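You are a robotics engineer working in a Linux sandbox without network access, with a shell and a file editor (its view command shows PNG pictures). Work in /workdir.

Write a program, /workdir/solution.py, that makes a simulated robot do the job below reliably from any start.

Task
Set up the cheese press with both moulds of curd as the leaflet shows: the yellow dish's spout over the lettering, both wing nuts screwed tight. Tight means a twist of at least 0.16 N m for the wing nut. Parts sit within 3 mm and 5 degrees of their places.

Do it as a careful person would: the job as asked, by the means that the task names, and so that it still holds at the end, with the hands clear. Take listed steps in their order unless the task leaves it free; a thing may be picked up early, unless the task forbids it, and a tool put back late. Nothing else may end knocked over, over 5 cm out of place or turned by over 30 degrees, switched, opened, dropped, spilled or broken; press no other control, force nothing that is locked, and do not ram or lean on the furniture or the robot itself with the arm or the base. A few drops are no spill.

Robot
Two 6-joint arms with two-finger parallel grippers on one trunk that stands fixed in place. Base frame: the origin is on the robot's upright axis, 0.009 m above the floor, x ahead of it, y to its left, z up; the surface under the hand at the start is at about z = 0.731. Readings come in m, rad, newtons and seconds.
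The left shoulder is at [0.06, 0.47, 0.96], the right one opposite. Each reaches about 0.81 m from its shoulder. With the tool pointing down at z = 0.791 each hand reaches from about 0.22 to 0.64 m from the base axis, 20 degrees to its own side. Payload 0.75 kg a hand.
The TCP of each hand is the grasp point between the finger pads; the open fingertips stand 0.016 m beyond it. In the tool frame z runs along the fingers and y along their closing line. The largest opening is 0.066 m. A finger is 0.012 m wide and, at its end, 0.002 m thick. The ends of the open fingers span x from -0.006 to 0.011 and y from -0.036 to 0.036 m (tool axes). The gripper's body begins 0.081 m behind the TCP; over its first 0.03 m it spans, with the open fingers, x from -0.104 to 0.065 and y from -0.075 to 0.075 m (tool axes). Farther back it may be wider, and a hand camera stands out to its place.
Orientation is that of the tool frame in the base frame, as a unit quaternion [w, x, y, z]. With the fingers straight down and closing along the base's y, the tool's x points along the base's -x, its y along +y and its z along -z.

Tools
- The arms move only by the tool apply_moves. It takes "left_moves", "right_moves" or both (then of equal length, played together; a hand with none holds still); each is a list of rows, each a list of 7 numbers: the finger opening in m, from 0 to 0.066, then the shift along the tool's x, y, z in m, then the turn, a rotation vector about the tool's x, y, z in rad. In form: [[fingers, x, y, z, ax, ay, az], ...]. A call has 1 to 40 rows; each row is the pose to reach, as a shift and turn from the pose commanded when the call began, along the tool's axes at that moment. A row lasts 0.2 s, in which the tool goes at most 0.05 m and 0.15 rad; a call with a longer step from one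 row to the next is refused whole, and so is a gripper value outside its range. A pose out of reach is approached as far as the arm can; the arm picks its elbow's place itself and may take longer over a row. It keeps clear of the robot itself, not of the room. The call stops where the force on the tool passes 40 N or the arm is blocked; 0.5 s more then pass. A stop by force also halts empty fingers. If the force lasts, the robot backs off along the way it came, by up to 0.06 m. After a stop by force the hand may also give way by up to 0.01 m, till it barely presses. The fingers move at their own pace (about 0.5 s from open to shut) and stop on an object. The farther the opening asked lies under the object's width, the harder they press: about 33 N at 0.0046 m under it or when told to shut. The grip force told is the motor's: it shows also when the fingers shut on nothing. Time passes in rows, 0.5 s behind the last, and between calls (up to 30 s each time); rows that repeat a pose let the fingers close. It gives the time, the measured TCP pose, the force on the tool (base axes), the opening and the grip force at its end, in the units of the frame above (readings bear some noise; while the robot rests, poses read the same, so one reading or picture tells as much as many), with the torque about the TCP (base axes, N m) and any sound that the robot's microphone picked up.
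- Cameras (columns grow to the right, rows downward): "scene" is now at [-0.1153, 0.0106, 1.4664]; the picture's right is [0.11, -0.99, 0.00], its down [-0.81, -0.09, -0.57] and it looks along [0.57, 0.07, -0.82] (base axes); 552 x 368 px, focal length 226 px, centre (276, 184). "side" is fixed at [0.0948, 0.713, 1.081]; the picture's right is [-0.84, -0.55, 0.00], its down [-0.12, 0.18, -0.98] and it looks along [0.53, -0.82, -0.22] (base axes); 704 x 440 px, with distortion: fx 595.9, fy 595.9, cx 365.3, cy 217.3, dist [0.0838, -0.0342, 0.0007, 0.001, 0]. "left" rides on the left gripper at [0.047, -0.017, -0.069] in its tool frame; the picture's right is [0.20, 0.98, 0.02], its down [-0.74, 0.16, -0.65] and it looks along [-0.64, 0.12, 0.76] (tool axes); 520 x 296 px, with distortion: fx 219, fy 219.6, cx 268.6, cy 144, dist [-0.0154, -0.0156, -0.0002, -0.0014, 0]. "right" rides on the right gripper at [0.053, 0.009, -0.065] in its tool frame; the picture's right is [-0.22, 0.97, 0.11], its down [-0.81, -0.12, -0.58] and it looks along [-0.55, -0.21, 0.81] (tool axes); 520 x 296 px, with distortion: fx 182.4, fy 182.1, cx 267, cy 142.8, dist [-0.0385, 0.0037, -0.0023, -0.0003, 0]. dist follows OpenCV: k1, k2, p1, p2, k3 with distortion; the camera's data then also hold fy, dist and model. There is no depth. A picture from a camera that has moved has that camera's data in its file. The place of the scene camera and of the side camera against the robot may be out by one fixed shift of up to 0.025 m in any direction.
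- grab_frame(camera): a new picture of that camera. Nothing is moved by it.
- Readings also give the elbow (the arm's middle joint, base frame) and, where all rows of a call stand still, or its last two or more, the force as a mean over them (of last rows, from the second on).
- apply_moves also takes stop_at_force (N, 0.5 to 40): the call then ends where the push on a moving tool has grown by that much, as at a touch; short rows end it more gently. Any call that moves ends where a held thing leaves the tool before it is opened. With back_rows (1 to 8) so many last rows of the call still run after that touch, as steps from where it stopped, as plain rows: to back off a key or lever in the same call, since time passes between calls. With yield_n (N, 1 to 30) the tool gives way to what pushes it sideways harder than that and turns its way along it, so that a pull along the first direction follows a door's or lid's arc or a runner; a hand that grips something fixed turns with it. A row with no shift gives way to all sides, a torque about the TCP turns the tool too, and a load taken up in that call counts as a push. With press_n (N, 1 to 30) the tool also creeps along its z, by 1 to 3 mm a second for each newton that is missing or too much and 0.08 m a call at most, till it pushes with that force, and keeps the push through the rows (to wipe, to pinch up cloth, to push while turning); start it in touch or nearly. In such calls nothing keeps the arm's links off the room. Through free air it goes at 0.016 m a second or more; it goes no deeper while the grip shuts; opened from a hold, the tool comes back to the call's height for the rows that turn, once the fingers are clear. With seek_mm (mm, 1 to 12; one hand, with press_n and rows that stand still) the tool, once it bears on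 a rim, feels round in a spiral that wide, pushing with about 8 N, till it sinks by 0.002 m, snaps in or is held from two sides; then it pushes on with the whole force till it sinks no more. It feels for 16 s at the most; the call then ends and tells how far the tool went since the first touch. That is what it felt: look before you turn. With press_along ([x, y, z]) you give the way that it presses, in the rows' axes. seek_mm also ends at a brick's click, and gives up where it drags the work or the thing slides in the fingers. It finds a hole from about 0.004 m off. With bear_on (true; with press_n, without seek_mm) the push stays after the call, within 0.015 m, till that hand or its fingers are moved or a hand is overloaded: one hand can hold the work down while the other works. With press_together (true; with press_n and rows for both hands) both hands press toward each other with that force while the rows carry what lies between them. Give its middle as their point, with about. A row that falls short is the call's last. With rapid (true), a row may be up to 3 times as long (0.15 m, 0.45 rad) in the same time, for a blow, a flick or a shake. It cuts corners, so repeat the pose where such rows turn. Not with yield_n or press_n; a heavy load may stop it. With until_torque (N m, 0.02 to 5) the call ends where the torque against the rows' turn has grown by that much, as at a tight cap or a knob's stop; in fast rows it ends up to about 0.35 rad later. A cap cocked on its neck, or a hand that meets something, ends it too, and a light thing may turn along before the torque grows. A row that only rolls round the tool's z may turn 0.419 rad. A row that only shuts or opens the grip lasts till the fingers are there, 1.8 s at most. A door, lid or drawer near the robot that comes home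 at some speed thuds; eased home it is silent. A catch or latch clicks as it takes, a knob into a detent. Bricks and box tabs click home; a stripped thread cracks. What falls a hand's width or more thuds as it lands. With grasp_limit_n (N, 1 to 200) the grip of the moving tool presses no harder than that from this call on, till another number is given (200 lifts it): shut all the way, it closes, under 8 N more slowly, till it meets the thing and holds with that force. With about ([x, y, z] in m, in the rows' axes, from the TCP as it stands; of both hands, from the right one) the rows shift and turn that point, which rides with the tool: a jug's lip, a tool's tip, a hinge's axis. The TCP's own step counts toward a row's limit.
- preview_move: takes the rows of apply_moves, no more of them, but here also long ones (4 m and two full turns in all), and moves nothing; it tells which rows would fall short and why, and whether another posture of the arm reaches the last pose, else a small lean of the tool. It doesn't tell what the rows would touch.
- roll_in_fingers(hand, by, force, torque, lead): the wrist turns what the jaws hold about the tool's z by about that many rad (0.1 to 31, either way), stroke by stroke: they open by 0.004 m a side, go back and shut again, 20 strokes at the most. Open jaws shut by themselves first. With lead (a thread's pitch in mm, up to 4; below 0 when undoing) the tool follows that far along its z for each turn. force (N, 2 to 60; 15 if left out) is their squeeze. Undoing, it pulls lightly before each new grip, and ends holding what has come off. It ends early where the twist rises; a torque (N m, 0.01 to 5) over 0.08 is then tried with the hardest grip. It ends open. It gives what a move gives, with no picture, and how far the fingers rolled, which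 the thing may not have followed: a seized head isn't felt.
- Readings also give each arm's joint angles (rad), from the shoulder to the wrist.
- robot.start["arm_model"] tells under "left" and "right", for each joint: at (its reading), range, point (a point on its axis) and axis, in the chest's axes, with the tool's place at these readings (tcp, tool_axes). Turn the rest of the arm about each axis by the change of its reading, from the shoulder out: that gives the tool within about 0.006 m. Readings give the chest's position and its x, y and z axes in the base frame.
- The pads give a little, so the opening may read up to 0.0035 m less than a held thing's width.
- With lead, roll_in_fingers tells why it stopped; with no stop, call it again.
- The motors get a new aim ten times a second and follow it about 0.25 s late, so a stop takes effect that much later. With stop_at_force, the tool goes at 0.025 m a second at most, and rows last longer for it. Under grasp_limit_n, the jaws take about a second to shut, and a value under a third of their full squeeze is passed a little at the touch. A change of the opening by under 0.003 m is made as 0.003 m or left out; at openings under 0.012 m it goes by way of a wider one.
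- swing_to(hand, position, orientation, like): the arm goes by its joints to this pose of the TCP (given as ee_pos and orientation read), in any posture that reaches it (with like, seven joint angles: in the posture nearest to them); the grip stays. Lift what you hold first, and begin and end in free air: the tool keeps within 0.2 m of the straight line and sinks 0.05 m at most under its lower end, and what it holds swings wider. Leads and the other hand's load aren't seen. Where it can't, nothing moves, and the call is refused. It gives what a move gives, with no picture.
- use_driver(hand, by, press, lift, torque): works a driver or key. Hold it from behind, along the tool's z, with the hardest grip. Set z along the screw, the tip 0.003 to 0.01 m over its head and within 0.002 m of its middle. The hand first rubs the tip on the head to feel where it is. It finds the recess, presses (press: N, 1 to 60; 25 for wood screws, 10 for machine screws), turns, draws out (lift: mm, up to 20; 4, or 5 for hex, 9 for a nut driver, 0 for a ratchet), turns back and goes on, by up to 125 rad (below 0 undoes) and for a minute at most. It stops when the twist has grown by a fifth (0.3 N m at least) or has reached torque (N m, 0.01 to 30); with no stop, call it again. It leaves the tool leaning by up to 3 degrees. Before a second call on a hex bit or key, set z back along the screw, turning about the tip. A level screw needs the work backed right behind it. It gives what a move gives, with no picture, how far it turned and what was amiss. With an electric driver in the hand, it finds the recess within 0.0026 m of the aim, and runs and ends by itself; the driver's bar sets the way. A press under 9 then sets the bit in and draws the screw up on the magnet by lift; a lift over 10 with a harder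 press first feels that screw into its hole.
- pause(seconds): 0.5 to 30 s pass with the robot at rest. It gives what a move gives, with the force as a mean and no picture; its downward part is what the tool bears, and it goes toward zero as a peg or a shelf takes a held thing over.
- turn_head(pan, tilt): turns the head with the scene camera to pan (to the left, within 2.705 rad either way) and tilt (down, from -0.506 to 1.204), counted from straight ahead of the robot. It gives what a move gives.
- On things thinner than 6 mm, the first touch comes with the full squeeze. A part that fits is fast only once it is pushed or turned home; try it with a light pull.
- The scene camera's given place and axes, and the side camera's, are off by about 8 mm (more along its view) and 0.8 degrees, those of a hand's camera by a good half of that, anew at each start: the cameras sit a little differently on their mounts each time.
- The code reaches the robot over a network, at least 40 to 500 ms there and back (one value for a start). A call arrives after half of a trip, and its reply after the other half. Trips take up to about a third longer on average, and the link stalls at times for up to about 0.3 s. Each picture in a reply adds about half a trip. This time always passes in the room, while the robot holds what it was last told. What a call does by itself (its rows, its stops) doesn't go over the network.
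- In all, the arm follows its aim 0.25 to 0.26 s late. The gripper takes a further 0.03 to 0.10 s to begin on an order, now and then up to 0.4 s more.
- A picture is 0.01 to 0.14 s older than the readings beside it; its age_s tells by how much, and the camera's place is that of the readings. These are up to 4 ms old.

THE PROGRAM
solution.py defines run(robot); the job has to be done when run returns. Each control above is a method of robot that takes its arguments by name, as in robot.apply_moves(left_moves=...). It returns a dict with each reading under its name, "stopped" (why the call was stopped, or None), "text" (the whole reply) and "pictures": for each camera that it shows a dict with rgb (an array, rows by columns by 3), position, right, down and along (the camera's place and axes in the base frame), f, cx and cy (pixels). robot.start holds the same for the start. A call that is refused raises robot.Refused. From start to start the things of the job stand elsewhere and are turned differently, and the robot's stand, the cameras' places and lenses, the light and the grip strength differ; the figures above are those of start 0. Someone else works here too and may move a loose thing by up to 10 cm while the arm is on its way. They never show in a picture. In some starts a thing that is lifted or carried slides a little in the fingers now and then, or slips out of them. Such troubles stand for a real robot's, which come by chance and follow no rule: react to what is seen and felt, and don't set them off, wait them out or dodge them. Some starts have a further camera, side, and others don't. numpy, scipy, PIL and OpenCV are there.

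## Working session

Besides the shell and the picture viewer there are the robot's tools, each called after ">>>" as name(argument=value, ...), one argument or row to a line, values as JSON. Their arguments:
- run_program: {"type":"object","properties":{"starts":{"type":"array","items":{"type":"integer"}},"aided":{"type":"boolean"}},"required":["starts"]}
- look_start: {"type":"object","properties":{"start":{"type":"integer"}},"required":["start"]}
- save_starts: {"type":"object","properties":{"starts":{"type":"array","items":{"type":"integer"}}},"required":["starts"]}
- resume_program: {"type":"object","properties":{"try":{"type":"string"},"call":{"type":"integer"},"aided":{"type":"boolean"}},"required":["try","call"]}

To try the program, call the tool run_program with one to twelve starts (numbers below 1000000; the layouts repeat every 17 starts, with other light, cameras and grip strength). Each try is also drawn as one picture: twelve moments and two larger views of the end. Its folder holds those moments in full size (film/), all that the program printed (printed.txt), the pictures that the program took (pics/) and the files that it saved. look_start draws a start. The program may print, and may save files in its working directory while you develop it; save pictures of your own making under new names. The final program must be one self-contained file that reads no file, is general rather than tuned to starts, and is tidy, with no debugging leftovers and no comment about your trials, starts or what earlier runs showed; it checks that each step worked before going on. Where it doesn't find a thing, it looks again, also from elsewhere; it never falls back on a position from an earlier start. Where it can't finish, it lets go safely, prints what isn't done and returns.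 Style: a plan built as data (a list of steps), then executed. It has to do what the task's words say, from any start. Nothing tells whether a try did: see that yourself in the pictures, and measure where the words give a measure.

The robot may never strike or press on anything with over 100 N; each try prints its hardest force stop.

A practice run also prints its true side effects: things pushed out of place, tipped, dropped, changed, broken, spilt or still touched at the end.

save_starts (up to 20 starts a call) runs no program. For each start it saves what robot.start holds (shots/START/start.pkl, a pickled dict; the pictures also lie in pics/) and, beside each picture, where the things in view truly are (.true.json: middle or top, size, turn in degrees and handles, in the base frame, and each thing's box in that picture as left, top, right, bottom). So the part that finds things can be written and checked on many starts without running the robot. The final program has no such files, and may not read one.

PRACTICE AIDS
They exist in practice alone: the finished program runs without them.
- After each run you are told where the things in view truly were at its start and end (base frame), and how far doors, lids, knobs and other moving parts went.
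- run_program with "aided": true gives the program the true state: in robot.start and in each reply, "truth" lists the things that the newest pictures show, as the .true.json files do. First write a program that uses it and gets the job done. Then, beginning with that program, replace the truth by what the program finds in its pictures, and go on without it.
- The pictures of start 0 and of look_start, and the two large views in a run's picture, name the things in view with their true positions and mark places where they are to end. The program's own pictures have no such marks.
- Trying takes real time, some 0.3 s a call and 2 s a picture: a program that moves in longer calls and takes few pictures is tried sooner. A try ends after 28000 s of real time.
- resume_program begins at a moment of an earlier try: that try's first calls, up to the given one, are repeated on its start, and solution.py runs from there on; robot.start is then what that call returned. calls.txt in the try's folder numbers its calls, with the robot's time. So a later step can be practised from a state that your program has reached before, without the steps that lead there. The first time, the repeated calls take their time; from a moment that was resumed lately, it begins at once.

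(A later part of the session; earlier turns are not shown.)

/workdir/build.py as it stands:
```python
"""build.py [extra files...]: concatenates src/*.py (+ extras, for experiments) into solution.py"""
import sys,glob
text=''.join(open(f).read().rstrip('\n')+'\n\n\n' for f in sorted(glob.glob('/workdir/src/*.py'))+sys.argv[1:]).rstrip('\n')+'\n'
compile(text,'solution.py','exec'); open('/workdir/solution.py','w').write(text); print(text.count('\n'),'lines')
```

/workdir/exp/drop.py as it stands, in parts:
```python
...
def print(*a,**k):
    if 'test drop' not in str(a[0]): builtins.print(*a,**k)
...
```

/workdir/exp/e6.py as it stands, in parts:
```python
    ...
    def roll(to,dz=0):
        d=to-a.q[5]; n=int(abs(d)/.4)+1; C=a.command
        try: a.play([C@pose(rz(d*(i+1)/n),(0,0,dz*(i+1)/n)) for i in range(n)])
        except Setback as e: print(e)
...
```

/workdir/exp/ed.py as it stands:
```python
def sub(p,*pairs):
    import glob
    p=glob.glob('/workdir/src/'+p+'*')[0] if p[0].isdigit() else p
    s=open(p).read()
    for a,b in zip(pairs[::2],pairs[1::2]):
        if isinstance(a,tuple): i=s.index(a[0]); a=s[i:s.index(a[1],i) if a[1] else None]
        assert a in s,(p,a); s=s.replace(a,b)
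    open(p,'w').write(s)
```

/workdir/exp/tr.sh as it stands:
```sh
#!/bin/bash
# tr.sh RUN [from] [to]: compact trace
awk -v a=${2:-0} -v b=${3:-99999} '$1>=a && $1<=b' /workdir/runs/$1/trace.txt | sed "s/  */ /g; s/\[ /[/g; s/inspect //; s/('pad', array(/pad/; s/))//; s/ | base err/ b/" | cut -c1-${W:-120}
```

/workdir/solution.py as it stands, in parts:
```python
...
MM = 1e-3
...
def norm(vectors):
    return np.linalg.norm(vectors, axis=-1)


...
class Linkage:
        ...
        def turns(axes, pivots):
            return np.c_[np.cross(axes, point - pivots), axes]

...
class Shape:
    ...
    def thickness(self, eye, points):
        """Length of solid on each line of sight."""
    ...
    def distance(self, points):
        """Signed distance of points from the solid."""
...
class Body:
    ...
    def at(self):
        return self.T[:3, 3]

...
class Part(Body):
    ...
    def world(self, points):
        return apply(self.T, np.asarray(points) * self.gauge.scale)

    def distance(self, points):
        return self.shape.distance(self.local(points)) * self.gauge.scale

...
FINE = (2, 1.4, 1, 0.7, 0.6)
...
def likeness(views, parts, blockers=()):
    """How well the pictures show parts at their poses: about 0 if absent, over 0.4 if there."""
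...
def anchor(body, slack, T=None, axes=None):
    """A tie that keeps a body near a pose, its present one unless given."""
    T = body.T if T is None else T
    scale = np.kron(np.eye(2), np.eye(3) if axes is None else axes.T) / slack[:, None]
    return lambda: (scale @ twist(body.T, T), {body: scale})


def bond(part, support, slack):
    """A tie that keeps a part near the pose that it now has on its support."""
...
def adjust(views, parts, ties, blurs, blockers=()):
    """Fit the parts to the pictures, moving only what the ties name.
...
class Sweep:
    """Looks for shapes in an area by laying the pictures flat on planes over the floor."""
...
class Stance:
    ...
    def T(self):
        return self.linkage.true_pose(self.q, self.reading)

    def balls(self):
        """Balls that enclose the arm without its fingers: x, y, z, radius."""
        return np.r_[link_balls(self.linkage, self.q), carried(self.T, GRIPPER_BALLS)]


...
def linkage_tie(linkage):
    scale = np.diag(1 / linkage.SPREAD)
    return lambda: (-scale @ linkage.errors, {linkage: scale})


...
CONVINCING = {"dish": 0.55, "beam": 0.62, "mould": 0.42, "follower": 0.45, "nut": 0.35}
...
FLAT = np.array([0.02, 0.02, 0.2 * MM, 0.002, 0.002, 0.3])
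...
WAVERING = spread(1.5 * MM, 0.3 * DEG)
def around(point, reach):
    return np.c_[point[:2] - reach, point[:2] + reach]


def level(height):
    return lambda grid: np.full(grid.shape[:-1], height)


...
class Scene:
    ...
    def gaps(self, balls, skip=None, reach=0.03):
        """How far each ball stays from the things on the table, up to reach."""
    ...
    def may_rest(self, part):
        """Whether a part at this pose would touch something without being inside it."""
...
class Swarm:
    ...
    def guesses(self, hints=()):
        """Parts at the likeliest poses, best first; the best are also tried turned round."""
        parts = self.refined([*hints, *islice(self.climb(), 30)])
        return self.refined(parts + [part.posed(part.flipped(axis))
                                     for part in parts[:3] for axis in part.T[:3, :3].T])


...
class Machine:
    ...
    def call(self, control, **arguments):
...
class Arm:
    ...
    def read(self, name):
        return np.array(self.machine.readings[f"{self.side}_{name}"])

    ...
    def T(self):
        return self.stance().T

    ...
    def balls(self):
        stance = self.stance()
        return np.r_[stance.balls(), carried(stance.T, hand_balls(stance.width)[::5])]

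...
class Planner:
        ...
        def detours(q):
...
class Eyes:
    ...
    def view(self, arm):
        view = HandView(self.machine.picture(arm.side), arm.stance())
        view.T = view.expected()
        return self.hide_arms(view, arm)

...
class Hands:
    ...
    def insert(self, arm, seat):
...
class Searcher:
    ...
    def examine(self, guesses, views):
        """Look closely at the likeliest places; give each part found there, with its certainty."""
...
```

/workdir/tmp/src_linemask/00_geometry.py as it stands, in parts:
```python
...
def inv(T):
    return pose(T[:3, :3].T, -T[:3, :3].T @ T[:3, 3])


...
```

```bash
cd /workdir && python - <<'E'
import ast,re,collections
src=open('solution.py').read(); t=ast.parse(src)
names=collections.Counter(re.findall(r'[A-Za-z_]\w*',re.sub(r'""".*?"""|#.*?\n','\n',src,flags=re.S)))
for n in ast.walk(t):
    if isinstance(n,(ast.FunctionDef,ast.ClassDef)):
        if names[n.name]<2: print('unused def',n.name)
    if isinstance(n,ast.FunctionDef):
        loads={m.id for m in ast.walk(n) if isinstance(m,ast.Name) and isinstance(m.ctx,ast.Load)}
        for m in ast.walk(n):
            if isinstance(m,ast.Name) and isinstance(m.ctx,ast.Store) and m.id not in loads and m.id!='_': print('unused local',n.name,m.id)
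        for a in n.args.args:
            if a.arg not in loads and a.arg!='self': print('unused arg',n.name,a.arg)
    if isinstance(n,ast.Name) and isinstance(n.ctx,ast.Store) and names[n.id]<2: print('unused name',n.id)
    if isinstance(n,ast.Attribute) and isinstance(n.ctx,ast.Store) and not any(isinstance(m,ast.Attribute) and m.attr==n.attr and isinstance(m.ctx,ast.Load) for m in ast.walk(t)): print('unused attr',n.attr)
    if isinstance(n,ast.alias) and names[(n.asname or n.name)]<2: print('unused import',n.name)
E
grep -n "= adjust\|anchor(.*axes\|return adjust" solution.py; grep -n "anchor(" solution.py | awk -F'anchor' '{print $2}' | head -30; awk 'length>100 {print FILENAME":"FNR": "$0}' src/*.py
```

```text
unused def run
682:def anchor(body, slack, T=None, axes=None):
(body, slack, T=None, axes=None):
(mean, slack)], (14, 10, *COARSE, 0.7, 0.7))
(board, slack), gauge_tie(gauge)], MEDIUM)
(base, FLAT)], MEDIUM)
(base, RESTING, standing), *(
(board, np.array([3 * MM, 3 * MM, 3 * MM, 1e-4, 1e-4, 0.005])),
(overview, spread(0.012, 0.015)), gauge_tie(self.gauge),
(self.board, np.array([0.1, 0.1, 0.03, 1e-4, 1e-4, 0.3])),
(sheet, FLAT * 3)], COARSE)
(part, LOOSE)], FINE if kind == "nut" else MEDIUM, known)
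(part, LOOSE)], (2.8, *FINE), self.scene.parts)
(guess, slack)], blurs, others)
(view, WAVERING) for view in views[1:]]
(view, WAVERING)], FINE, scene.parts)
src/10_shapes.py:89:             lengths = np.cumsum(norm(np.cross(tangents, way)) * (self.thickness(eye, points) < 0.8 * MM))
src/10_shapes.py:95:         """For eyes at these offsets from the middle: columns of edge points in sight, then tangents."""
src/20_vision.py:104:         """A copy in whose edge field the outlines of parts, and all of a printed one, are blanked."""
src/20_vision.py:293:         x, y, layers = (part.world(points) / [self.cell, self.cell, self.LAYER]).round().T.astype(int)
src/30_scene.py:11:     """Balls all over one finger, larger away from its tip, and one that fills its half of the palm."""
src/30_scene.py:40:     return np.insert(np.r_[np.linspace(shoulder, elbow, 6), np.linspace(elbow, wrist, 9)], 3, 0.042, 1)
src/30_scene.py:146:         sweep = Sweep([overview], around(board.at, np.array([0.2, 0.4])), level(board.at[2]), 4 * MM)
src/30_scene.py:229:                     bond(base, board, FLAT / 5), linkage_tie(linkage), *(view.tie for view in views)]
src/30_scene.py:270:         """The likeliest part of a kind that lies free on the table besides the known ones, if any."""
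src/30_scene.py:299:                 gaps[near] = np.minimum(gaps[near], thing.distance(balls[near, :3]) - balls[near, 3])
src/35_swarm.py:48:         return (unseen + (a * (dy * dy - dx * dx) - 2 * b * dx * dy) / (dx * dx + dy * dy + 1e-12)).mean(1)
src/35_swarm.py:89:             unlike = norm(middles - middles[0]) / self.radius + norm(turns[..., 2] - turns[0, :, 2]) / 2
src/40_arm.py:107:         """Go from each of these joint readings to the next by the joints' straight way, easing in."""
src/40_arm.py:143:                           orientation=np.roll(Rotation.from_matrix(T[:3, :3]).as_quat(), 1).tolist(),
src/45_planning.py:56:                       width * MM * part.gauge.scale, cost * (1 + abs(cant) / 25) + abs(cant / 12) ** 3)
src/45_planning.py:279:         for path in sorted(([start, *vias, goal] for vias in product(detours(start), detours(goal))),
src/60_handling.py:144:             views, curd = [self.eyes.view(arm) for arm in watchers], Part("curd", part.T, part.gauge)
src/62_searching.py:28:                 adjust([view], [scene.board, *scene.parts], [anchor(view, WAVERING)], FINE, scene.parts)
src/62_searching.py:84:                              and likeness(swarm.views, [guess], scene.parts) > CONVINCING[kind] / 2), views)
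```

```bash
cd /workdir/exp && python - <<'E'
from ed import sub
sub('20','''def anchor(body, slack, T=None, axes=None):''','''def anchor(body, slack, T=None):''',
'''    T = body.T if T is None else T
    scale = np.kron(np.eye(2), np.eye(3) if axes is None else axes.T) / slack[:, None]
''','''    T, scale = body.T if T is None else T, np.diag(1 / slack)
''',
'''    A tie gives a weighted miss and its slopes by each unknown. Returns the
    covariance of each unknown.
''','''    A tie gives a weighted miss and its slopes by each unknown.
''',
'''    covariance = inv(normal)
    return {unknown: covariance[np.ix_(index, index)] for unknown, index in spans.items()}
''','',
'''"""A copy in whose edge field the outlines of parts, and all of a printed one, are blanked."""''','''"""A copy whose edge field lacks the outlines of parts, and all of a printed one."""''',
'''        x, y, layers = (part.world(points) / [self.cell, self.cell, self.LAYER]).round().T.astype(int)
''','''        cells = part.world(points) / [self.cell, self.cell, self.LAYER]
        x, y, layers = cells.round().T.astype(int)
''')
sub('10','''            lengths = np.cumsum(norm(np.cross(tangents, way)) * (self.thickness(eye, points) < 0.8 * MM))
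''','''            in_sight = self.thickness(eye, points) < 0.8 * MM
            lengths = np.cumsum(norm(np.cross(tangents, way)) * in_sight)
''','''"""For eyes at these offsets from the middle: columns of edge points in sight, then tangents."""''','''"""For eyes at these offsets from the middle: edge points in sight, then tangents."""''')
sub('30','''"""Balls all over one finger, larger away from its tip, and one that fills its half of the palm."""''','''"""Balls all over one finger, larger away from its tip, and one for its half of the palm."""''',
'''    return np.insert(np.r_[np.linspace(shoulder, elbow, 6), np.linspace(elbow, wrist, 9)], 3, 0.042, 1)
''','''    centres = np.r_[np.linspace(shoulder, elbow, 6), np.linspace(elbow, wrist, 9)]
    return np.insert(centres, 3, 0.042, axis=1)
''',
'''        sweep = Sweep([overview], around(board.at, np.array([0.2, 0.4])), level(board.at[2]), 4 * MM)
''','''        area = around(board.at, np.array([0.2, 0.4]))
        sweep = Sweep([overview], area, level(board.at[2]), 4 * MM)
''',
'''                    bond(base, board, FLAT / 5), linkage_tie(linkage), *(view.tie for view in views)]
''','''                    bond(base, board, FLAT / 5), linkage_tie(linkage),
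                    *(view.tie for view in views)]
''',
'''"""The likeliest part of a kind that lies free on the table besides the known ones, if any."""''','''"""The likeliest further part of a kind that lies free on the table, if any."""''',
'''                gaps[near] = np.minimum(gaps[near], thing.distance(balls[near, :3]) - balls[near, 3])
''','''                apart = thing.distance(balls[near, :3]) - balls[near, 3]
                gaps[near] = np.minimum(gaps[near], apart)
''')
sub('35','''        return (unseen + (a * (dy * dy - dx * dx) - 2 * b * dx * dy) / (dx * dx + dy * dy + 1e-12)).mean(1)
''','''        along = (a * (dy * dy - dx * dx) - 2 * b * dx * dy) / (dx * dx + dy * dy + 1e-12)
        return (unseen + along).mean(1)
''','''            unlike = norm(middles - middles[0]) / self.radius + norm(turns[..., 2] - turns[0, :, 2]) / 2
''','''            unlike = (norm(middles - middles[0]) / self.radius
                      + norm(turns[..., 2] - turns[0, :, 2]) / 2)
''')
sub('40','''"""Go from each of these joint readings to the next by the joints' straight way, easing in."""''','''"""Go through these joint readings by the joints' straight way, easing in."""''',
'''        self.machine.call("swing_to", hand=self.side, position=T[:3, 3].tolist(),
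                          orientation=np.roll(Rotation.from_matrix(T[:3, :3]).as_quat(), 1).tolist(),
''','''        orientation = np.roll(Rotation.from_matrix(T[:3, :3]).as_quat(), 1)
        self.machine.call("swing_to", hand=self.side, position=T[:3, 3].tolist(),
                          orientation=orientation.tolist(),
''')
sub('45','''                      width * MM * part.gauge.scale, cost * (1 + abs(cant) / 25) + abs(cant / 12) ** 3)
''','''                      width * MM * part.gauge.scale,
                      cost * (1 + abs(cant) / 25) + abs(cant / 12) ** 3)
''','''        for path in sorted(([start, *vias, goal] for vias in product(detours(start), detours(goal))),
                           key=length):
''','''        paths = [[start, *vias, goal] for vias in product(detours(start), detours(goal))]
        for path in sorted(paths, key=length):
''')
sub('60','''            views, curd = [self.eyes.view(arm) for arm in watchers], Part("curd", part.T, part.gauge)
''','''            views = [self.eyes.view(arm) for arm in watchers]
            curd = Part("curd", part.T, part.gauge)
''')
sub('62','''                adjust([view], [scene.board, *scene.parts], [anchor(view, WAVERING)], FINE, scene.parts)
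''','''                adjust([view], [scene.board, *scene.parts], [anchor(view, WAVERING)], FINE,
                       scene.parts)
''','''        return self.examine((guess for guess in swarm.guesses() if scene.may_rest(guess)
                             and likeness(swarm.views, [guess], scene.parts) > CONVINCING[kind] / 2), views)
''','''        guesses = (guess for guess in swarm.guesses() if scene.may_rest(guess)
                   and likeness(swarm.views, [guess], scene.parts) > CONVINCING[kind] / 2)
        return self.examine(guesses, views)
''')
E
cd .. && python build.py && awk 'length>100' solution.py | wc -l; grep -n -i "trial\|debug\|earlier run\|start [0-9]\|truth\|open(" solution.py; rm -rf tmp/src_bak8; cp -r src tmp/src_bak8
```

```text
2507 lines
0
```

>>> run_program(
  starts=[102,103,104,105,106,107,108,109,110,111,112,113],
)

```text
start 102: the program ran to its end; ended at 1561 s after 684 calls; force stops 0; side effects: none; picture: runs/045_start102/film.png
truly, at the start (base frame, m): whey dish middle [0.437, 0.109, 0.752], turned -144.0 degrees; filled curd mould middle [0.558, -0.497, 0.776], turned -4.0 degrees; wooden follower middle [0.721, 0.275, 0.767], turned 86.0 degrees; filled curd mould middle [0.621, 0.184, 0.776], turned 15.0 degrees; wooden follower middle [0.47, -0.366, 0.767], turned -145.0 degrees; press beam middle [0.696, -0.257, 0.752], turned 104.0 degrees; wing nut middle [0.58, -0.372, 0.754], turned 117.0 degrees; wing nut middle [0.632, -0.436, 0.754], turned -148.0 degrees; cheese press base middle [0.559, -0.155, 0.827], turned -90.0 degrees; press parts board middle [0.598, -0.156, 0.741], turned -90.0 degrees
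truly, at the end (base frame, m): whey dish middle [0.545, -0.152, 0.788], turned -91.0 degrees; filled curd mould middle [0.558, -0.193, 0.815], turned -76.0 degrees; wooden follower middle [0.56, -0.111, 0.854], turned -18.0 degrees; filled curd mould middle [0.56, -0.112, 0.815], turned -85.0 degrees; wooden follower middle [0.558, -0.192, 0.854], turned -62.0 degrees; press beam middle [0.558, -0.151, 0.887], turned 89.0 degrees; wing nut middle [0.562, -0.047, 0.909], turned 124.0 degrees; wing nut middle [0.557, -0.256, 0.909], turned 69.0 degrees
The press is set up and both wing nuts are tight.

start 103: the program ran to its end; ended at 1286 s after 617 calls; force stops 0; side effects: none; picture: runs/045_start103/film.png
truly, at the start (base frame, m): whey dish middle [0.443, 0.151, 0.757], turned 159.0 degrees; filled curd mould middle [0.4, -0.262, 0.78], turned 143.0 degrees; wooden follower middle [0.354, -0.031, 0.765], turned -84.0 degrees; filled curd mould middle [0.451, -0.475, 0.78], turned -6.0 degrees; wooden follower middle [0.687, 0.246, 0.765], turned -74.0 degrees; press beam middle [0.599, -0.167, 0.755], turned 76.0 degrees; wing nut middle [0.528, -0.309, 0.757], turned 167.0 degrees; wing nut middle [0.653, -0.374, 0.757], turned -33.0 degrees; cheese press base middle [0.481, -0.084, 0.831], turned -90.0 degrees; press parts board middle [0.52, -0.084, 0.743], turned -90.0 degrees; oak tile frame middle [0.336, -0.084, 0.653], turned -90.0 degrees; tile parts board middle [0.375, -0.084, 0.642], turned -90.0 degrees
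truly, at the end (base frame, m): whey dish middle [0.468, -0.085, 0.792], turned -90.0 degrees; filled curd mould middle [0.483, -0.043, 0.819], turned 118.0 degrees; wooden follower middle [0.483, -0.125, 0.859], turned -164.0 degrees; filled curd mould middle [0.483, -0.126, 0.819], turned -56.0 degrees; wooden follower middle [0.483, -0.042, 0.859], turned -85.0 degrees; press beam middle [0.483, -0.084, 0.893], turned 90.0 degrees; wing nut middle [0.483, 0.022, 0.916], turned -60.0 degrees; wing nut middle [0.482, -0.191, 0.916], turned 166.0 degrees
Could not put the dish on the base, spout over the lettering: the dish is no longer where it was.
The press is set up and both wing nuts are tight.

start 104: the program ran to its end; ended at 1638 s after 663 calls; force stops 0; side effects: none; picture: runs/045_start104/film.png
truly, at the start (base frame, m): whey dish middle [0.521, 0.155, 0.758], turned -55.0 degrees; filled curd mould middle [0.69, 0.063, 0.78], turned 107.0 degrees; wooden follower middle [0.41, -0.018, 0.77], turned -100.0 degrees; filled curd mould middle [0.333, -0.543, 0.776], turned -87.0 degrees; wooden follower middle [0.399, -0.435, 0.77], turned -21.0 degrees; press beam middle [0.658, -0.172, 0.756], turned -98.0 degrees; wing nut middle [0.499, -0.43, 0.758], turned 151.0 degrees; wing nut middle [0.578, -0.618, 0.758], turned -38.0 degrees; cheese press base middle [0.493, -0.21, 0.829], turned -97.0 degrees; press parts board middle [0.531, -0.214, 0.745], turned -97.0 degrees; tile parts board middle [0.386, -0.198, 0.644], turned -97.0 degrees
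truly, at the end (base frame, m): whey dish middle [0.468, -0.211, 0.791], turned -91.0 degrees; filled curd mould middle [0.482, -0.172, 0.818], turned 113.0 degrees; wooden follower middle [0.482, -0.172, 0.856], turned -178.0 degrees; filled curd mould middle [0.481, -0.25, 0.818], turned 47.0 degrees; wooden follower middle [0.481, -0.25, 0.856], turned 30.0 degrees; press beam middle [0.481, -0.211, 0.889], turned -91.0 degrees; wing nut middle [0.484, -0.109, 0.91], turned 176.0 degrees; wing nut middle [0.479, -0.314, 0.91], turned 74.0 degrees
Could not put a wing nut on the left stud: the nut is no longer where it was.
The press is set up and both wing nuts are tight.

start 105: the program ran to its end; ended at 1429 s after 662 calls; force stops 0; side effects: none; picture: runs/045_start105/film.png
truly, at the start (base frame, m): whey dish middle [0.357, 0.319, 0.765], turned -50.0 degrees; filled curd mould middle [0.524, -0.333, 0.787], turned -51.0 degrees; wooden follower middle [0.479, -0.21, 0.777], turned -52.0 degrees; filled curd mould middle [0.572, 0.43, 0.787], turned -51.0 degrees; wooden follower middle [0.484, 0.418, 0.777], turned -70.0 degrees; press beam middle [0.611, 0.025, 0.763], turned 110.0 degrees; wing nut middle [0.649, -0.158, 0.765], turned 106.0 degrees; wing nut middle [0.636, -0.302, 0.765], turned 155.0 degrees; cheese press base middle [0.483, 0.023, 0.836], turned -84.0 degrees; press parts board middle [0.521, 0.027, 0.752], turned -84.0 degrees
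truly, at the end (base frame, m): whey dish middle [0.471, 0.023, 0.798], turned -85.0 degrees; filled curd mould middle [0.488, -0.015, 0.825], turned 75.0 degrees; wooden follower middle [0.489, -0.015, 0.863], turned 20.0 degrees; filled curd mould middle [0.482, 0.063, 0.825], turned -125.0 degrees; wooden follower middle [0.482, 0.063, 0.863], turned -109.0 degrees; press beam middle [0.484, 0.022, 0.896], turned 95.0 degrees; wing nut middle [0.477, 0.125, 0.917], turned -161.0 degrees; wing nut middle [0.493, -0.079, 0.917], turned 108.0 degrees
The press is set up and both wing nuts are tight.

start 106: the program ran to its end; ended at 1703 s after 761 calls; force stops 0; side effects: none; picture: runs/045_start106/film.png
truly, at the start (base frame, m): whey dish middle [0.473, 0.12, 0.762], turned 29.0 degrees; filled curd mould middle [0.366, -0.188, 0.777], turned 133.0 degrees; wooden follower middle [0.629, 0.084, 0.774], turned 93.0 degrees; filled curd mould middle [0.442, -0.45, 0.783], turned 160.0 degrees; wooden follower middle [0.629, 0.246, 0.774], turned 21.0 degrees; press beam middle [0.648, -0.141, 0.76], turned 92.0 degrees; wing nut middle [0.61, -0.361, 0.762], turned -74.0 degrees; wing nut middle [0.546, -0.512, 0.762], turned -116.0 degrees; cheese press base middle [0.501, -0.146, 0.832], turned -95.0 degrees; press parts board middle [0.538, -0.149, 0.749], turned -95.0 degrees; oak tile frame middle [0.354, -0.133, 0.659], turned -95.0 degrees; tile parts board middle [0.393, -0.136, 0.648], turned -95.0 degrees; leaflet middle [0.786, -0.204, 0.872], turned -95.0 degrees
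truly, at the end (base frame, m): whey dish middle [0.479, -0.142, 0.795], turned -94.0 degrees; filled curd mould middle [0.495, -0.103, 0.821], turned 142.0 degrees; wooden follower middle [0.489, -0.182, 0.858], turned -148.0 degrees; filled curd mould middle [0.489, -0.182, 0.821], turned -30.0 degrees; wooden follower middle [0.494, -0.104, 0.858], turned 49.0 degrees; press beam middle [0.492, -0.142, 0.891], turned 86.0 degrees; wing nut middle [0.499, -0.042, 0.912], turned -24.0 degrees; wing nut middle [0.486, -0.243, 0.912], turned -114.0 degrees
Could not stand the left mould in the dish: out of the right arm's reach.
Could not stand the right mould in the dish: the right arm was stopped: stopped in row 6 (right hand): the held thing left the tool; the commanded pose is now the measured one.
Could not stand the right mould in the dish: the mould is no longer where it was.
Could not stand the right mould in the dish: the mould does not sit right.
The press is set up and both wing nuts are tight.

start 107: the program ran to its end; ended at 1380 s after 608 calls; force stops 0; side effects: none; picture: runs/045_start107/film.png
truly, at the start (base frame, m): whey dish middle [0.459, 0.217, 0.772], turned 126.0 degrees; filled curd mould middle [0.429, -0.28, 0.794], turned 43.0 degrees; wooden follower middle [0.529, -0.506, 0.784], turned -51.0 degrees; filled curd mould middle [0.591, 0.133, 0.794], turned 97.0 degrees; wooden follower middle [0.642, 0.262, 0.784], turned 49.0 degrees; press beam middle [0.634, -0.078, 0.77], turned 94.0 degrees; wing nut middle [0.568, -0.282, 0.772], turned 127.0 degrees; wing nut middle [0.557, -0.341, 0.772], turned 176.0 degrees; cheese press base middle [0.509, -0.098, 0.843], turned -90.0 degrees; press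 parts board middle [0.547, -0.098, 0.759], turned -90.0 degrees; oak tile frame middle [0.363, -0.099, 0.668], turned -90.0 degrees
truly, at the end (base frame, m): whey dish middle [0.499, -0.098, 0.805], turned -94.0 degrees; filled curd mould middle [0.51, -0.138, 0.832], turned 108.0 degrees; wooden follower middle [0.51, -0.138, 0.87], turned -104.0 degrees; filled curd mould middle [0.516, -0.059, 0.832], turned 84.0 degrees; wooden follower middle [0.516, -0.059, 0.87], turned 77.0 degrees; press beam middle [0.513, -0.097, 0.903], turned 87.0 degrees; wing nut middle [0.52, 0.004, 0.924], turned -63.0 degrees; wing nut middle [0.507, -0.201, 0.924], turned 118.0 degrees
Could not stand the right mould in the dish: the mould is no longer where it was.
The press is set up and both wing nuts are tight.

start 108: the program ran to its end; ended at 1420 s after 656 calls; force stops 0; side effects: none; picture: runs/045_start108/film.png
truly, at the start (base frame, m): whey dish middle [0.446, 0.293, 0.763], turned -67.0 degrees; filled curd mould middle [0.467, -0.259, 0.785], turned 34.0 degrees; wooden follower middle [0.437, 0.079, 0.775], turned -167.0 degrees; filled curd mould middle [0.482, -0.488, 0.785], turned 145.0 degrees; wooden follower middle [0.649, 0.253, 0.775], turned -148.0 degrees; press beam middle [0.658, -0.099, 0.761], turned 87.0 degrees; wing nut middle [0.61, -0.302, 0.763], turned 16.0 degrees; wing nut middle [0.544, -0.374, 0.763], turned -35.0 degrees; cheese press base middle [0.512, -0.085, 0.834], turned -90.0 degrees; press parts board middle [0.55, -0.085, 0.75], turned -90.0 degrees; oak tile frame middle [0.366, -0.085, 0.659], turned -90.0 degrees; tile parts board middle [0.405, -0.085, 0.649], turned -90.0 degrees
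truly, at the end (base frame, m): whey dish middle [0.496, -0.086, 0.796], turned -90.0 degrees; filled curd mould middle [0.511, -0.047, 0.822], turned -16.0 degrees; wooden follower middle [0.51, -0.125, 0.86], turned -129.0 degrees; filled curd mould middle [0.51, -0.125, 0.822], turned 116.0 degrees; wooden follower middle [0.511, -0.048, 0.86], turned -119.0 degrees; press beam middle [0.511, -0.085, 0.893], turned 90.0 degrees; wing nut middle [0.51, 0.016, 0.914], turned 43.0 degrees; wing nut middle [0.51, -0.187, 0.914], turned -89.0 degrees
The press is set up and both wing nuts are tight.

start 109: the program ran to its end; ended at 1642 s after 742 calls; force stops 0; side effects: none; picture: runs/045_start109/film.png
truly, at the start (base frame, m): whey dish middle [0.434, 0.298, 0.77], turned -47.0 degrees; filled curd mould middle [0.421, -0.198, 0.792], turned -142.0 degrees; wooden follower middle [0.472, -0.315, 0.782], turned -44.0 degrees; filled curd mould middle [0.623, 0.399, 0.792], turned -23.0 degrees; wooden follower middle [0.6, 0.306, 0.782], turned -61.0 degrees; press beam middle [0.632, 0.011, 0.768], turned 85.0 degrees; wing nut middle [0.563, -0.142, 0.77], turned 159.0 degrees; wing nut middle [0.626, -0.231, 0.77], turned -73.0 degrees; cheese press base middle [0.508, 0.007, 0.842], turned -91.0 degrees; press parts board middle [0.547, 0.006, 0.756], turned -91.0 degrees; oak tile frame middle [0.365, 0.01, 0.665], turned -91.0 degrees; tile parts board middle [0.402, 0.01, 0.655], turned -91.0 degrees
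truly, at the end (base frame, m): whey dish middle [0.495, 0.005, 0.803], turned -92.0 degrees; filled curd mould middle [0.508, -0.036, 0.83], turned 131.0 degrees; wooden follower middle [0.508, -0.036, 0.869], turned 88.0 degrees; filled curd mould middle [0.51, 0.045, 0.83], turned -71.0 degrees; wooden follower middle [0.51, 0.045, 0.869], turned -57.0 degrees; press beam middle [0.508, 0.004, 0.902], turned 88.0 degrees; wing nut middle [0.512, 0.109, 0.924], turned 155.0 degrees; wing nut middle [0.505, -0.098, 0.924], turned 5.0 degrees
Could not lower the beam over the studs: the left arm was stopped: stopped in row 6 (left hand): the held thing left the tool; the commanded pose is now the measured one.
The press is set up and both wing nuts are tight.

start 110: the program ran to its end; ended at 1469 s after 700 calls; force stops 1, the hardest at 40 N; side effects: none; picture: runs/045_start110/film.png
truly, at the start (base frame, m): whey dish middle [0.44, 0.193, 0.773], turned 77.0 degrees; filled curd mould middle [0.428, -0.281, 0.796], turned -56.0 degrees; wooden follower middle [0.69, 0.211, 0.786], turned -147.0 degrees; filled curd mould middle [0.421, -0.443, 0.796], turned 94.0 degrees; wooden follower middle [0.639, 0.353, 0.786], turned 103.0 degrees; press beam middle [0.644, -0.035, 0.771], turned 80.0 degrees; wing nut middle [0.608, -0.298, 0.773], turned -67.0 degrees; wing nut middle [0.601, -0.49, 0.773], turned -98.0 degrees; cheese press base middle [0.506, -0.074, 0.848], turned -91.0 degrees; press parts board middle [0.546, -0.075, 0.759], turned -91.0 degrees; oak tile frame middle [0.362, -0.072, 0.668], turned -91.0 degrees; tile parts board middle [0.401, -0.072, 0.658], turned -91.0 degrees
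truly, at the end (base frame, m): whey dish middle [0.489, -0.074, 0.808], turned -91.0 degrees; filled curd mould middle [0.505, -0.033, 0.836], turned -71.0 degrees; wooden follower middle [0.504, -0.116, 0.876], turned -125.0 degrees; filled curd mould middle [0.503, -0.117, 0.836], turned 35.0 degrees; wooden follower middle [0.506, -0.033, 0.876], turned 146.0 degrees; press beam middle [0.504, -0.073, 0.911], turned 89.0 degrees; wing nut middle [0.506, 0.034, 0.933], turned -122.0 degrees; wing nut middle [0.503, -0.182, 0.933], turned 177.0 degrees
Could not put the dish on the base, spout over the lettering: the right arm was stopped: stopped in row 6 (right hand): the force on the tool passed its limit at 40 N (the readings are from after the stop); the commanded pose is now the measured one.
Could not put the dish on the base, spout over the lettering: the dish does not sit right.
The press is set up and both wing nuts are tight.

start 111: the program ran to its end; ended at 1405 s after 643 calls; force stops 0; side effects: none; picture: runs/045_start111/film.png
truly, at the start (base frame, m): whey dish middle [0.345, 0.186, 0.753], turned -127.0 degrees; filled curd mould middle [0.516, 0.172, 0.779], turned 75.0 degrees; wooden follower middle [0.416, -0.23, 0.769], turned 20.0 degrees; filled curd mould middle [0.651, 0.194, 0.779], turned 6.0 degrees; wooden follower middle [0.501, -0.429, 0.769], turned -30.0 degrees; press beam middle [0.66, -0.064, 0.754], turned 96.0 degrees; wing nut middle [0.639, -0.267, 0.756], turned -67.0 degrees; wing nut middle [0.629, -0.463, 0.756], turned 153.0 degrees; cheese press base middle [0.497, -0.062, 0.829], turned -86.0 degrees; press parts board middle [0.536, -0.059, 0.743], turned -86.0 degrees
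truly, at the end (base frame, m): whey dish middle [0.486, -0.061, 0.79], turned -89.0 degrees; filled curd mould middle [0.501, -0.102, 0.818], turned -134.0 degrees; wooden follower middle [0.5, -0.02, 0.857], turned 71.0 degrees; filled curd mould middle [0.5, -0.021, 0.818], turned 66.0 degrees; wooden follower middle [0.501, -0.101, 0.857], turned -100.0 degrees; press beam middle [0.501, -0.06, 0.891], turned 91.0 degrees; wing nut middle [0.497, 0.045, 0.913], turned -64.0 degrees; wing nut middle [0.503, -0.166, 0.913], turned -165.0 degrees
Could not stand the right mould in the dish: the mould is no longer where it was.
Could not lower the beam over the studs: out of the right arm's reach.
The press is set up and both wing nuts are tight.

start 112: the program ran to its end; ended at 1304 s after 646 calls; force stops 0; side effects: none; picture: runs/045_start112/film.png
truly, at the start (base frame, m): whey dish middle [0.367, 0.296, 0.764], turned 174.0 degrees; filled curd mould middle [0.419, -0.165, 0.787], turned -148.0 degrees; wooden follower middle [0.596, 0.297, 0.777], turned -22.0 degrees; filled curd mould middle [0.4, -0.318, 0.783], turned 5.0 degrees; wooden follower middle [0.605, 0.425, 0.777], turned -121.0 degrees; press beam middle [0.608, 0.056, 0.763], turned 113.0 degrees; wing nut middle [0.637, -0.128, 0.764], turned -27.0 degrees; wing nut middle [0.584, -0.352, 0.764], turned -126.0 degrees; cheese press base middle [0.484, 0.029, 0.837], turned -83.0 degrees
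truly, at the end (base frame, m): whey dish middle [0.469, 0.024, 0.798], turned -84.0 degrees; filled curd mould middle [0.479, 0.067, 0.826], turned 102.0 degrees; wooden follower middle [0.488, -0.015, 0.864], turned -31.0 degrees; filled curd mould middle [0.488, -0.015, 0.826], turned -179.0 degrees; wooden follower middle [0.479, 0.068, 0.864], turned -50.0 degrees; press beam middle [0.483, 0.027, 0.898], turned 96.0 degrees; wing nut middle [0.473, 0.13, 0.92], turned -83.0 degrees; wing nut middle [0.493, -0.079, 0.92], turned -88.0 degrees
The press is set up and both wing nuts are tight.

start 113: the program ran to its end; ended at 1391 s after 586 calls; force stops 0; side effects: none; picture: runs/045_start113/film.png
truly, at the start (base frame, m): whey dish middle [0.479, 0.184, 0.756], turned -125.0 degrees; filled curd mould middle [0.676, 0.128, 0.778], turned -14.0 degrees; wooden follower middle [0.679, 0.204, 0.768], turned 23.0 degrees; filled curd mould middle [0.369, -0.491, 0.778], turned 145.0 degrees; wooden follower middle [0.477, -0.341, 0.768], turned -26.0 degrees; press beam middle [0.637, -0.167, 0.754], turned 85.0 degrees; wing nut middle [0.567, -0.327, 0.756], turned 51.0 degrees; wing nut middle [0.499, -0.493, 0.756], turned -63.0 degrees; cheese press base middle [0.495, -0.159, 0.827], turned -94.0 degrees; press parts board middle [0.533, -0.162, 0.743], turned -94.0 degrees; tile parts board middle [0.388, -0.151, 0.641], turned -94.0 degrees; leaflet middle [0.8, -0.171, 0.866], turned -94.0 degrees
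truly, at the end (base frame, m): whey dish middle [0.478, -0.154, 0.789], turned -94.0 degrees; filled curd mould middle [0.494, -0.114, 0.816], turned 165.0 degrees; wooden follower middle [0.494, -0.114, 0.854], turned 42.0 degrees; filled curd mould middle [0.488, -0.195, 0.816], turned 31.0 degrees; wooden follower middle [0.488, -0.195, 0.854], turned -84.0 degrees; press beam middle [0.49, -0.155, 0.887], turned 86.0 degrees; wing nut middle [0.498, -0.053, 0.909], turned -94.0 degrees; wing nut middle [0.484, -0.258, 0.909], turned 57.0 degrees
The press is set up and both wing nuts are tight.
```

```bash
cd /workdir && cp solution.py tmp/solution_045.py && ls runs/045_start110 | head -20 && cat exp/end.py && sed -n 55,110p runs/045_start110/calls.txt | cut -c1-260
```

```text
calls.txt
film
film.png
pics
printed.txt
solution.py
"""end.py RUN...: offsets of the parts from their places, in the studs' frame, from the last truths of an aided run"""
from dev import *
np.set_printoptions(precision=1)
def measure(P,scale):
    N=sorted(P['nut'],key=lambda t:t[0][1]); a,b=np.array(N[0][0]),np.array(N[1][0]); u=unit((b-a)[:2]); c=(a+b)[:2]/2; yaw=np.arctan2(u[1],u[0])/DEG
    R=np.array([u,[u[1],-u[0]]]); o=[]; worst=0
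    for k in ('dish','mould','follower','beam'):
        for t in sorted(P[k],key=lambda t:t[0][1]):
            d=R@(np.array(t[0][:2])-c)*1e3
            d-=(0,-14.75*scale) if k=='dish' else (0,0) if k=='beam' else (np.sign(d[0])*RING_X*scale,0)
            o.append(f'{k[0]}{d}'+(f'{wrap(t[1]-yaw,180):.0f}' if k in KEYED else '')); worst=max(worst,norm(d))
    return ' '.join(o).replace('[ ','[')+f' worst {worst:.1f} nuts {[round((n[0][2]-P["beam"][0][0][2])*1e3/scale,1) for n in N]}'
if __name__=='__main__':
  for run in sorted(sum((glob.glob(f'/workdir/runs/{a}*') for a in sys.argv[1:]),[])):
    R=Replay(run.split('/')[-1]); sc=[t['size'][0]/.9 for r in R.tape.values() for t in r.get('truth',[]) if t['name']=='press parts board'][0]
    for n in sorted(R.tape)[::-1]:
        P={k:[(t['centre'],t['yaw']) for t in R.tape[n].get('truth',[]) if NAMES.get(t['name'])==k] for k in set(KINDS)}
        if R.tape[n]['pictures'] and all(len(P[k])==KINDS.count(k) for k in P): print(run[-11:],n,measure(P,sc)); break
55 70.0 s grab_frame
56 71.8 s swing_to
57 73.0 s pause
58 73.1 s grab_frame
59 75.2 s swing_to
60 76.4 s pause
61 76.5 s grab_frame
62 78.4 s swing_to
63 108.5 s grab_frame
64 111.8 s apply_moves
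65 120.5 s apply_moves
66 122.6 s apply_moves
67 122.8 s grab_frame
68 124.4 s apply_moves
69 125.5 s apply_moves
70 126.5 s apply_moves
71 126.7 s grab_frame
72 128.3 s apply_moves
73 129.4 s apply_moves
74 130.4 s apply_moves
75 132.7 s apply_moves
76 132.9 s grab_frame
77 135.3 s apply_moves
78 136.2 s swing_to
79 137.2 s apply_moves
80 139.3 s apply_moves
81 149.4 s apply_moves
82 151.7 s apply_moves
83 151.8 s grab_frame
84 155.4 s apply_moves
85 156.5 s apply_moves
86 158.6 s apply_moves
87 162.5 s apply_moves
88 162.6 s grab_frame
89 169.2 s apply_moves
90 169.3 s grab_frame
91 171.0 s apply_moves
92 171.2 s grab_frame
93 172.9 s apply_moves
94 173.9 s apply_moves
95 176.3 s apply_moves
96 176.5 s grab_frame
97 185.9 s apply_moves
98 188.2 s apply_moves
99 188.4 s grab_frame
100 190.2 s apply_moves
101 190.3 s grab_frame
102 196.3 s apply_moves
103 196.4 s grab_frame
104 196.7 s grab_frame
105 198.0 s apply_moves
106 199.0 s apply_moves
107 199.2 s grab_frame
108 199.4 s grab_frame
109 205.3 s apply_moves
110 205.5 s grab_frame
```

View /workdir/runs/045_start110/film.png

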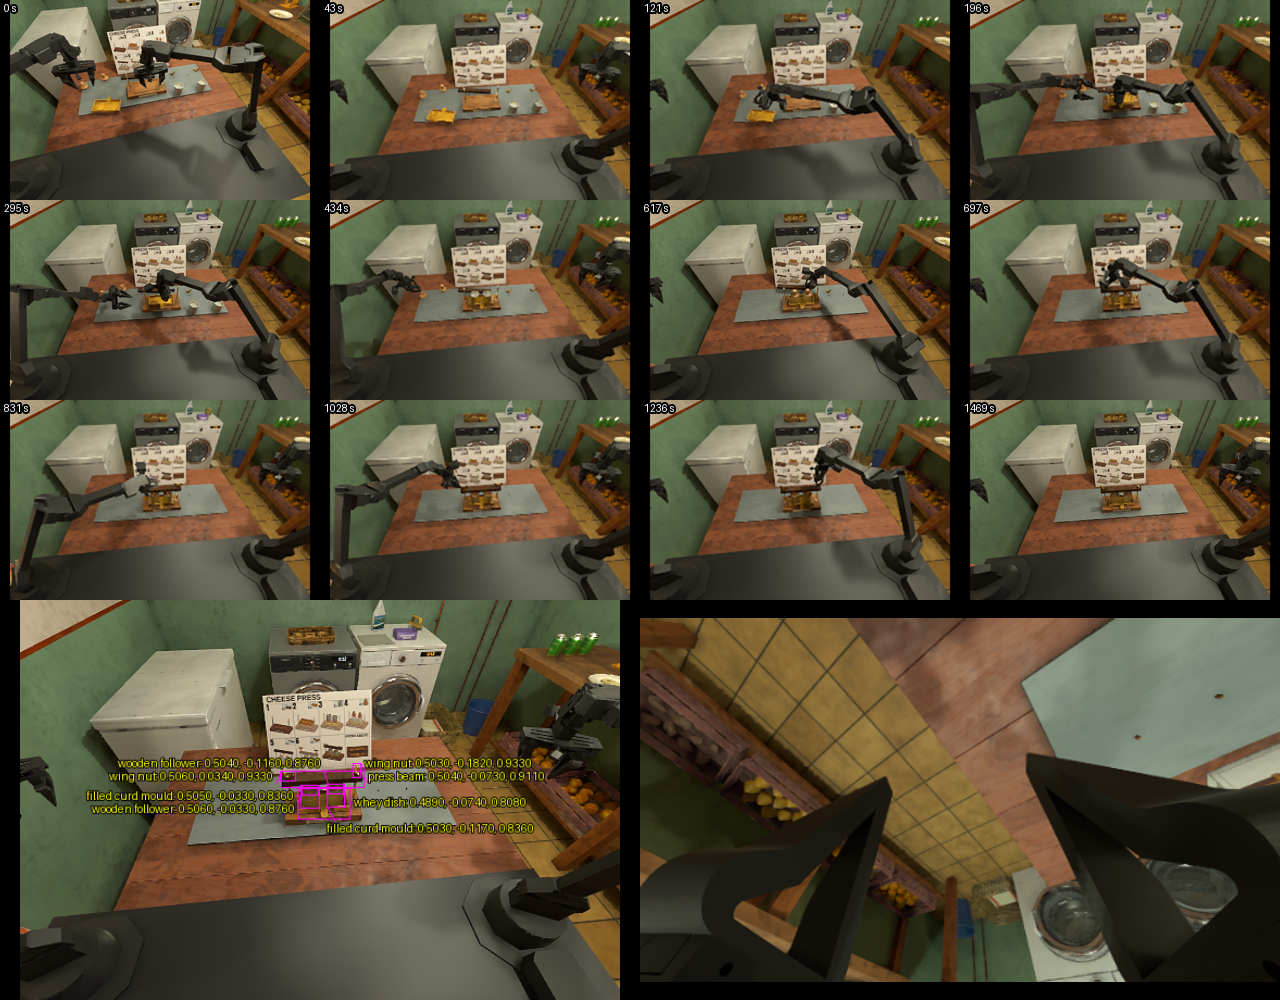

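```bash
cd /workdir && for r in 043_start93 042_start76; do echo == $r; awk '$1>=64 && $1<=84' runs/$r/log.txt | cut -c1-330; W=170 exp/tr.sh $r 62 90; done; ls runs/045_start110/pics | sed -n 18,40p
```

```text
== 043_start93
64 apply_moves left {'left_moves': 2} 131.7 None [0.3585, 0.6069, 1.0284] [-2.2, -1.3, -2.5] [-0.06, 0.28, -0.01] 0.066 0.1 []
65 apply_moves right {'right_moves': 40} 140.7 None [0.3876, 0.1726, 0.9268] [-5.0, -7.1, 1.9] [-0.18, 0.02, 0.13] 0.0156 0.2 []
66 apply_moves right {'right_moves': 5} 142.6 None [0.3832, 0.1632, 0.8344] [-0.8, -2.6, 2.1] [0.05, 0.08, -0.01] 0.0156 0.1 []
68 apply_moves right {'right_moves': 5} 145.3 None [0.3818, 0.1604, 0.8077] [-7.2, -11.1, 4.6] [-0.09, 0.01, 0.05] 0.0156 0.0 []
70 apply_moves right {'right_moves': 4} 147.8 None [0.3818, 0.1604, 0.7861] [-7.8, -10.1, 5.3] [-0.21, 0.09, 0.17] 0.0156 0.1 []
71 apply_moves right {'right_moves': 2} 149.1 None [0.3822, 0.1604, 0.786] [2.6, 1.7, 1.5] [0.28, 0.1, 0.07] 0.0036 27.3 []
72 apply_moves right {'right_moves': 7} 151.6 None [0.3781, 0.1546, 0.8035] [3.2, 3.2, -8.6] [0.14, 0.04, -0.14] 0.0036 26.9 []
74 apply_moves right {'right_moves': 40} 154.4 stopped in row 4 (right hand): the force on the tool passed its limit at 40 N (the readings are from after the stop); the commanded pose is now the measured one [0.3777, 0.1548, 0.8118] [-3.9, -6.3, -0.7] [0.11, -0.08, -0.07] 0.0036 26.6 ['stops so far: 1, the hardest at 40 N', 'sto
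75 swing_to right {} 155.5 None [0.3777, 0.1548, 0.8118] [1.6, 3.4, -2.7] [0.06, -0.08, -0.08] 0.0036 27.1 ['stops so far: 1, the hardest at 40 N']
76 apply_moves right {'right_moves': 2} 156.8 None [0.3777, 0.1548, 0.8118] [1.8, 2.7, -2.0] [0.08, -0.1, -0.06] 0.0036 26.9 ['stops so far: 1, the hardest at 40 N']
77 apply_moves right {'right_moves': 7} 159.2 None [0.3756, 0.154, 0.845] [1.2, 2.8, -9.8] [0.13, 0.03, -0.08] 0.0036 26.9 ['stops so far: 1, the hardest at 40 N']
78 apply_moves right {'right_moves': 40} 161.9 stopped in row 4 (right hand): the force on the tool passed its limit at 40 N (the readings are from after the stop); the commanded pose is now the measured one [0.3758, 0.1549, 0.8614] [-5.3, -8.8, -1.1] [0.09, -0.13, -0.07] 0.0036 26.9 ['stops so far: 2, the hardest at 40 N', 'sto
79 swing_to right {} 163.0 None [0.3757, 0.155, 0.8614] [4.2, 7.1, -2.4] [-0.13, 0.05, 0.01] 0.0036 26.9 ['stops so far: 2, the hardest at 40 N']
80 apply_moves right {'right_moves': 2} 164.4 None [0.3757, 0.155, 0.8614] [4.4, 7.3, -1.9] [-0.15, 0.09, 0.04] 0.0036 26.7 ['stops so far: 2, the hardest at 40 N']
81 apply_moves right {'right_moves': 7} 166.8 None [0.3753, 0.1543, 0.8972] [2.6, 4.6, -8.3] [0.13, 0.03, -0.06] 0.0036 27.1 ['stops so far: 2, the hardest at 40 N']
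82 apply_moves right {'right_moves': 40} 169.8 stopped in row 4 (right hand): the force on the tool passed its limit at 40 N (the readings are from after the stop); the commanded pose is now the measured one [0.3747, 0.1533, 0.9101] [-6.9, -10.9, -2.5] [0.19, 0.06, -0.08] 0.0036 26.9 ['stops so far: 3, the hardest at 40 N', 'sto
83 swing_to right {} 170.9 None [0.3743, 0.1531, 0.9093] [0.2, 0.5, -3.4] [0.13, 0.08, -0.11] 0.0036 26.7 ['stops so far: 3, the hardest at 40 N']
84 apply_moves right {'right_moves': 2} 172.2 None [0.3743, 0.1531, 0.9093] [1.5, 1.4, -4.0] [0.17, 0.03, -0.11] 0.0036 26.6 ['stops so far: 3, the hardest at 40 N']
62 lettering 0.50
62 #### put the dish on the base, spout over the lettering clock 98.3 cpu 59 real 347
63 == transfer dish right pad [-29.9 40.5 14.9] lean 45 cant -0 cost 13.2 [540. -360. 761.1]
67 locate dish 0.78 err [-6.2 1.9 1.2] tilt 0.2/0 w 15.6 
69 locate dish 0.82 err [-6.4 2. 0.9] tilt 0.2/0 w 15.6 
73 locate dish 0.81 err [-5.5 2.3 1.2] tilt 2.5/2 w 3.6 pad[-30.9, 40.3, 14.2]
75 SETBACK Stopped('the right arm was stopped: stopped in row 4 (right hand): the force on the tool passed its limit at 40 N (the readings are from after the stop); the c
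87 #### put the dish on the base, spout over the lettering clock 183.1 cpu 64 real 419
90 == transfer dish right pad [-29.9 40.5 14.9] lean 44 cant 3 cost 12.7 [540. -360. 761.1]
== 042_start76
64 apply_moves left {'left_moves': 2} 103.5 None [0.3577, 0.6068, 1.0296] [-0.9, -0.6, -3.0] [-0.04, 0.26, 0.01] 0.066 0.0 []
65 apply_moves right {'right_moves': 40} 112.2 None [0.3867, 0.1704, 0.9] [-8.6, -13.0, 0.9] [0.14, -0.21, -0.08] 0.0158 0.0 []
66 apply_moves right {'right_moves': 4} 113.5 None [0.3833, 0.1637, 0.8319] [-8.2, -13.3, 2.0] [0.14, -0.14, -0.13] 0.0158 0.2 []
68 apply_moves right {'right_moves': 4} 115.1 None [0.3811, 0.1582, 0.8081] [0.2, -0.8, 3.0] [-0.15, 0.12, 0.07] 0.0158 0.0 []
69 apply_moves right {'right_moves': 2} 116.2 None [0.3817, 0.1583, 0.8057] [-3.2, -5.3, 3.7] [-0.23, 0.15, 0.18] 0.0158 0.0 []
70 apply_moves right {'right_moves': 2} 117.1 None [0.3825, 0.1588, 0.8064] [-7.7, -11.2, 3.8] [-0.13, 0.2, 0.11] 0.0158 0.1 []
72 apply_moves right {'right_moves': 4} 118.7 None [0.3833, 0.1616, 0.7905] [-3.4, -5.4, 3.7] [-0.19, 0.12, 0.13] 0.0158 0.0 []
73 apply_moves right {'right_moves': 3} 119.9 None [0.383, 0.1612, 0.788] [-5.9, -8.8, 4.4] [0.1, -0.02, -0.07] 0.0158 0.0 []
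74 apply_moves right {'right_moves': 2} 120.9 None [0.3844, 0.1602, 0.7864] [-8.1, -13.1, 3.9] [0.22, -0.14, -0.14] 0.0158 0.1 []
75 apply_moves right {'right_moves': 2} 121.8 None [0.3839, 0.1607, 0.7869] [-4.4, -4.4, 0.6] [0.23, -0.16, -0.08] 0.0036 25.9 []
76 apply_moves right {'right_moves': 7} 124.1 None [0.3787, 0.155, 0.8055] [1.4, 3.0, -9.6] [0.13, 0.02, -0.12] 0.0036 26.6 []
78 apply_moves right {'right_moves': 40} 126.0 stopped in row 3 (right hand): the force on the tool passed its limit at 40 N (the readings are from after the stop); the commanded pose is now the measured one [0.3778, 0.1534, 0.8053] [-2.6, -2.9, -0.1] [-0.01, -0.05, -0.04] 0.0036 26.2 ['stops so far: 1, the hardest at 40 N', 'st
79 swing_to right {} 126.8 None [0.3779, 0.1534, 0.8053] [-4.1, -5.7, -1.4] [0.05, 0.13, -0.07] 0.0036 26.5 ['stops so far: 1, the hardest at 40 N']
80 apply_moves right {'right_moves': 2} 127.7 None [0.3779, 0.1533, 0.8053] [-6.8, -10.3, -1.1] [0.16, 0.02, -0.1] 0.0036 25.2 ['stops so far: 1, the hardest at 40 N']
81 apply_moves right {'right_moves': 7} 129.7 None [0.3778, 0.1542, 0.8401] [2.5, 4.5, -9.2] [0.02, -0.03, -0.04] 0.0036 26.2 ['stops so far: 1, the hardest at 40 N']
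82 apply_moves right {'right_moves': 40} 132.4 stopped in row 4 (right hand): the force on the tool passed its limit at 40 N (the readings are from after the stop); the commanded pose is now the measured one [0.3786, 0.1553, 0.853] [-4.1, -6.0, -1.0] [0.07, -0.09, -0.04] 0.0036 26.2 ['stops so far: 2, the hardest at 40 N', 'stop
83 swing_to right {} 133.2 None [0.3785, 0.1551, 0.8528] [-1.3, -2.1, -3.4] [0.16, 0.04, -0.13] 0.0036 26.3 ['stops so far: 2, the hardest at 40 N']
84 apply_moves right {'right_moves': 2} 134.2 None [0.3785, 0.1551, 0.8528] [-1.4, -2.2, -3.0] [0.15, 0.05, -0.13] 0.0036 26.0 ['stops so far: 2, the hardest at 40 N']
62 lettering 0.56
62 #### put the dish on the base, spout over the lettering clock 70.5 cpu 54 real 280
63 == transfer dish right pad [-29.9 40.4 14.9] lean 45 cant -0 cost 13.2 [540. -360. 762.6]
67 locate dish 0.81 err [-6.6 1.4 2. ] tilt 0.2/0 w 15.8 
71 locate dish 0.77 err [-6.5 1.6 1.9] tilt 0.2/0 w 15.8 
77 locate dish 0.81 err [-6.4 1.9 2.9] tilt 3.2/2 w 3.6 pad[-30.3, 40.3, 13.3]
79 SETBACK Stopped('the right arm was stopped: stopped in row 3 (right hand): the force on the tool passed its limit at 40 N (the readings are from after the stop); the c
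88 locate dish 0.8 err [-1.6 2.1 1.7] tilt 0.3/0 w 3.6 pad[-29. , 40.6, 15.1]
021_left.png
025_left.json
025_left.png
028_left.json
028_left.png
032_left.json
032_left.png
036_left.json
036_left.png
039_left.json
039_left.png
045_right.json
045_right.png
048_right.json
048_right.png
052_right.json
052_right.png
055_right.json
055_right.png
059_right.json
059_right.png
062_right.json
062_right.png
```

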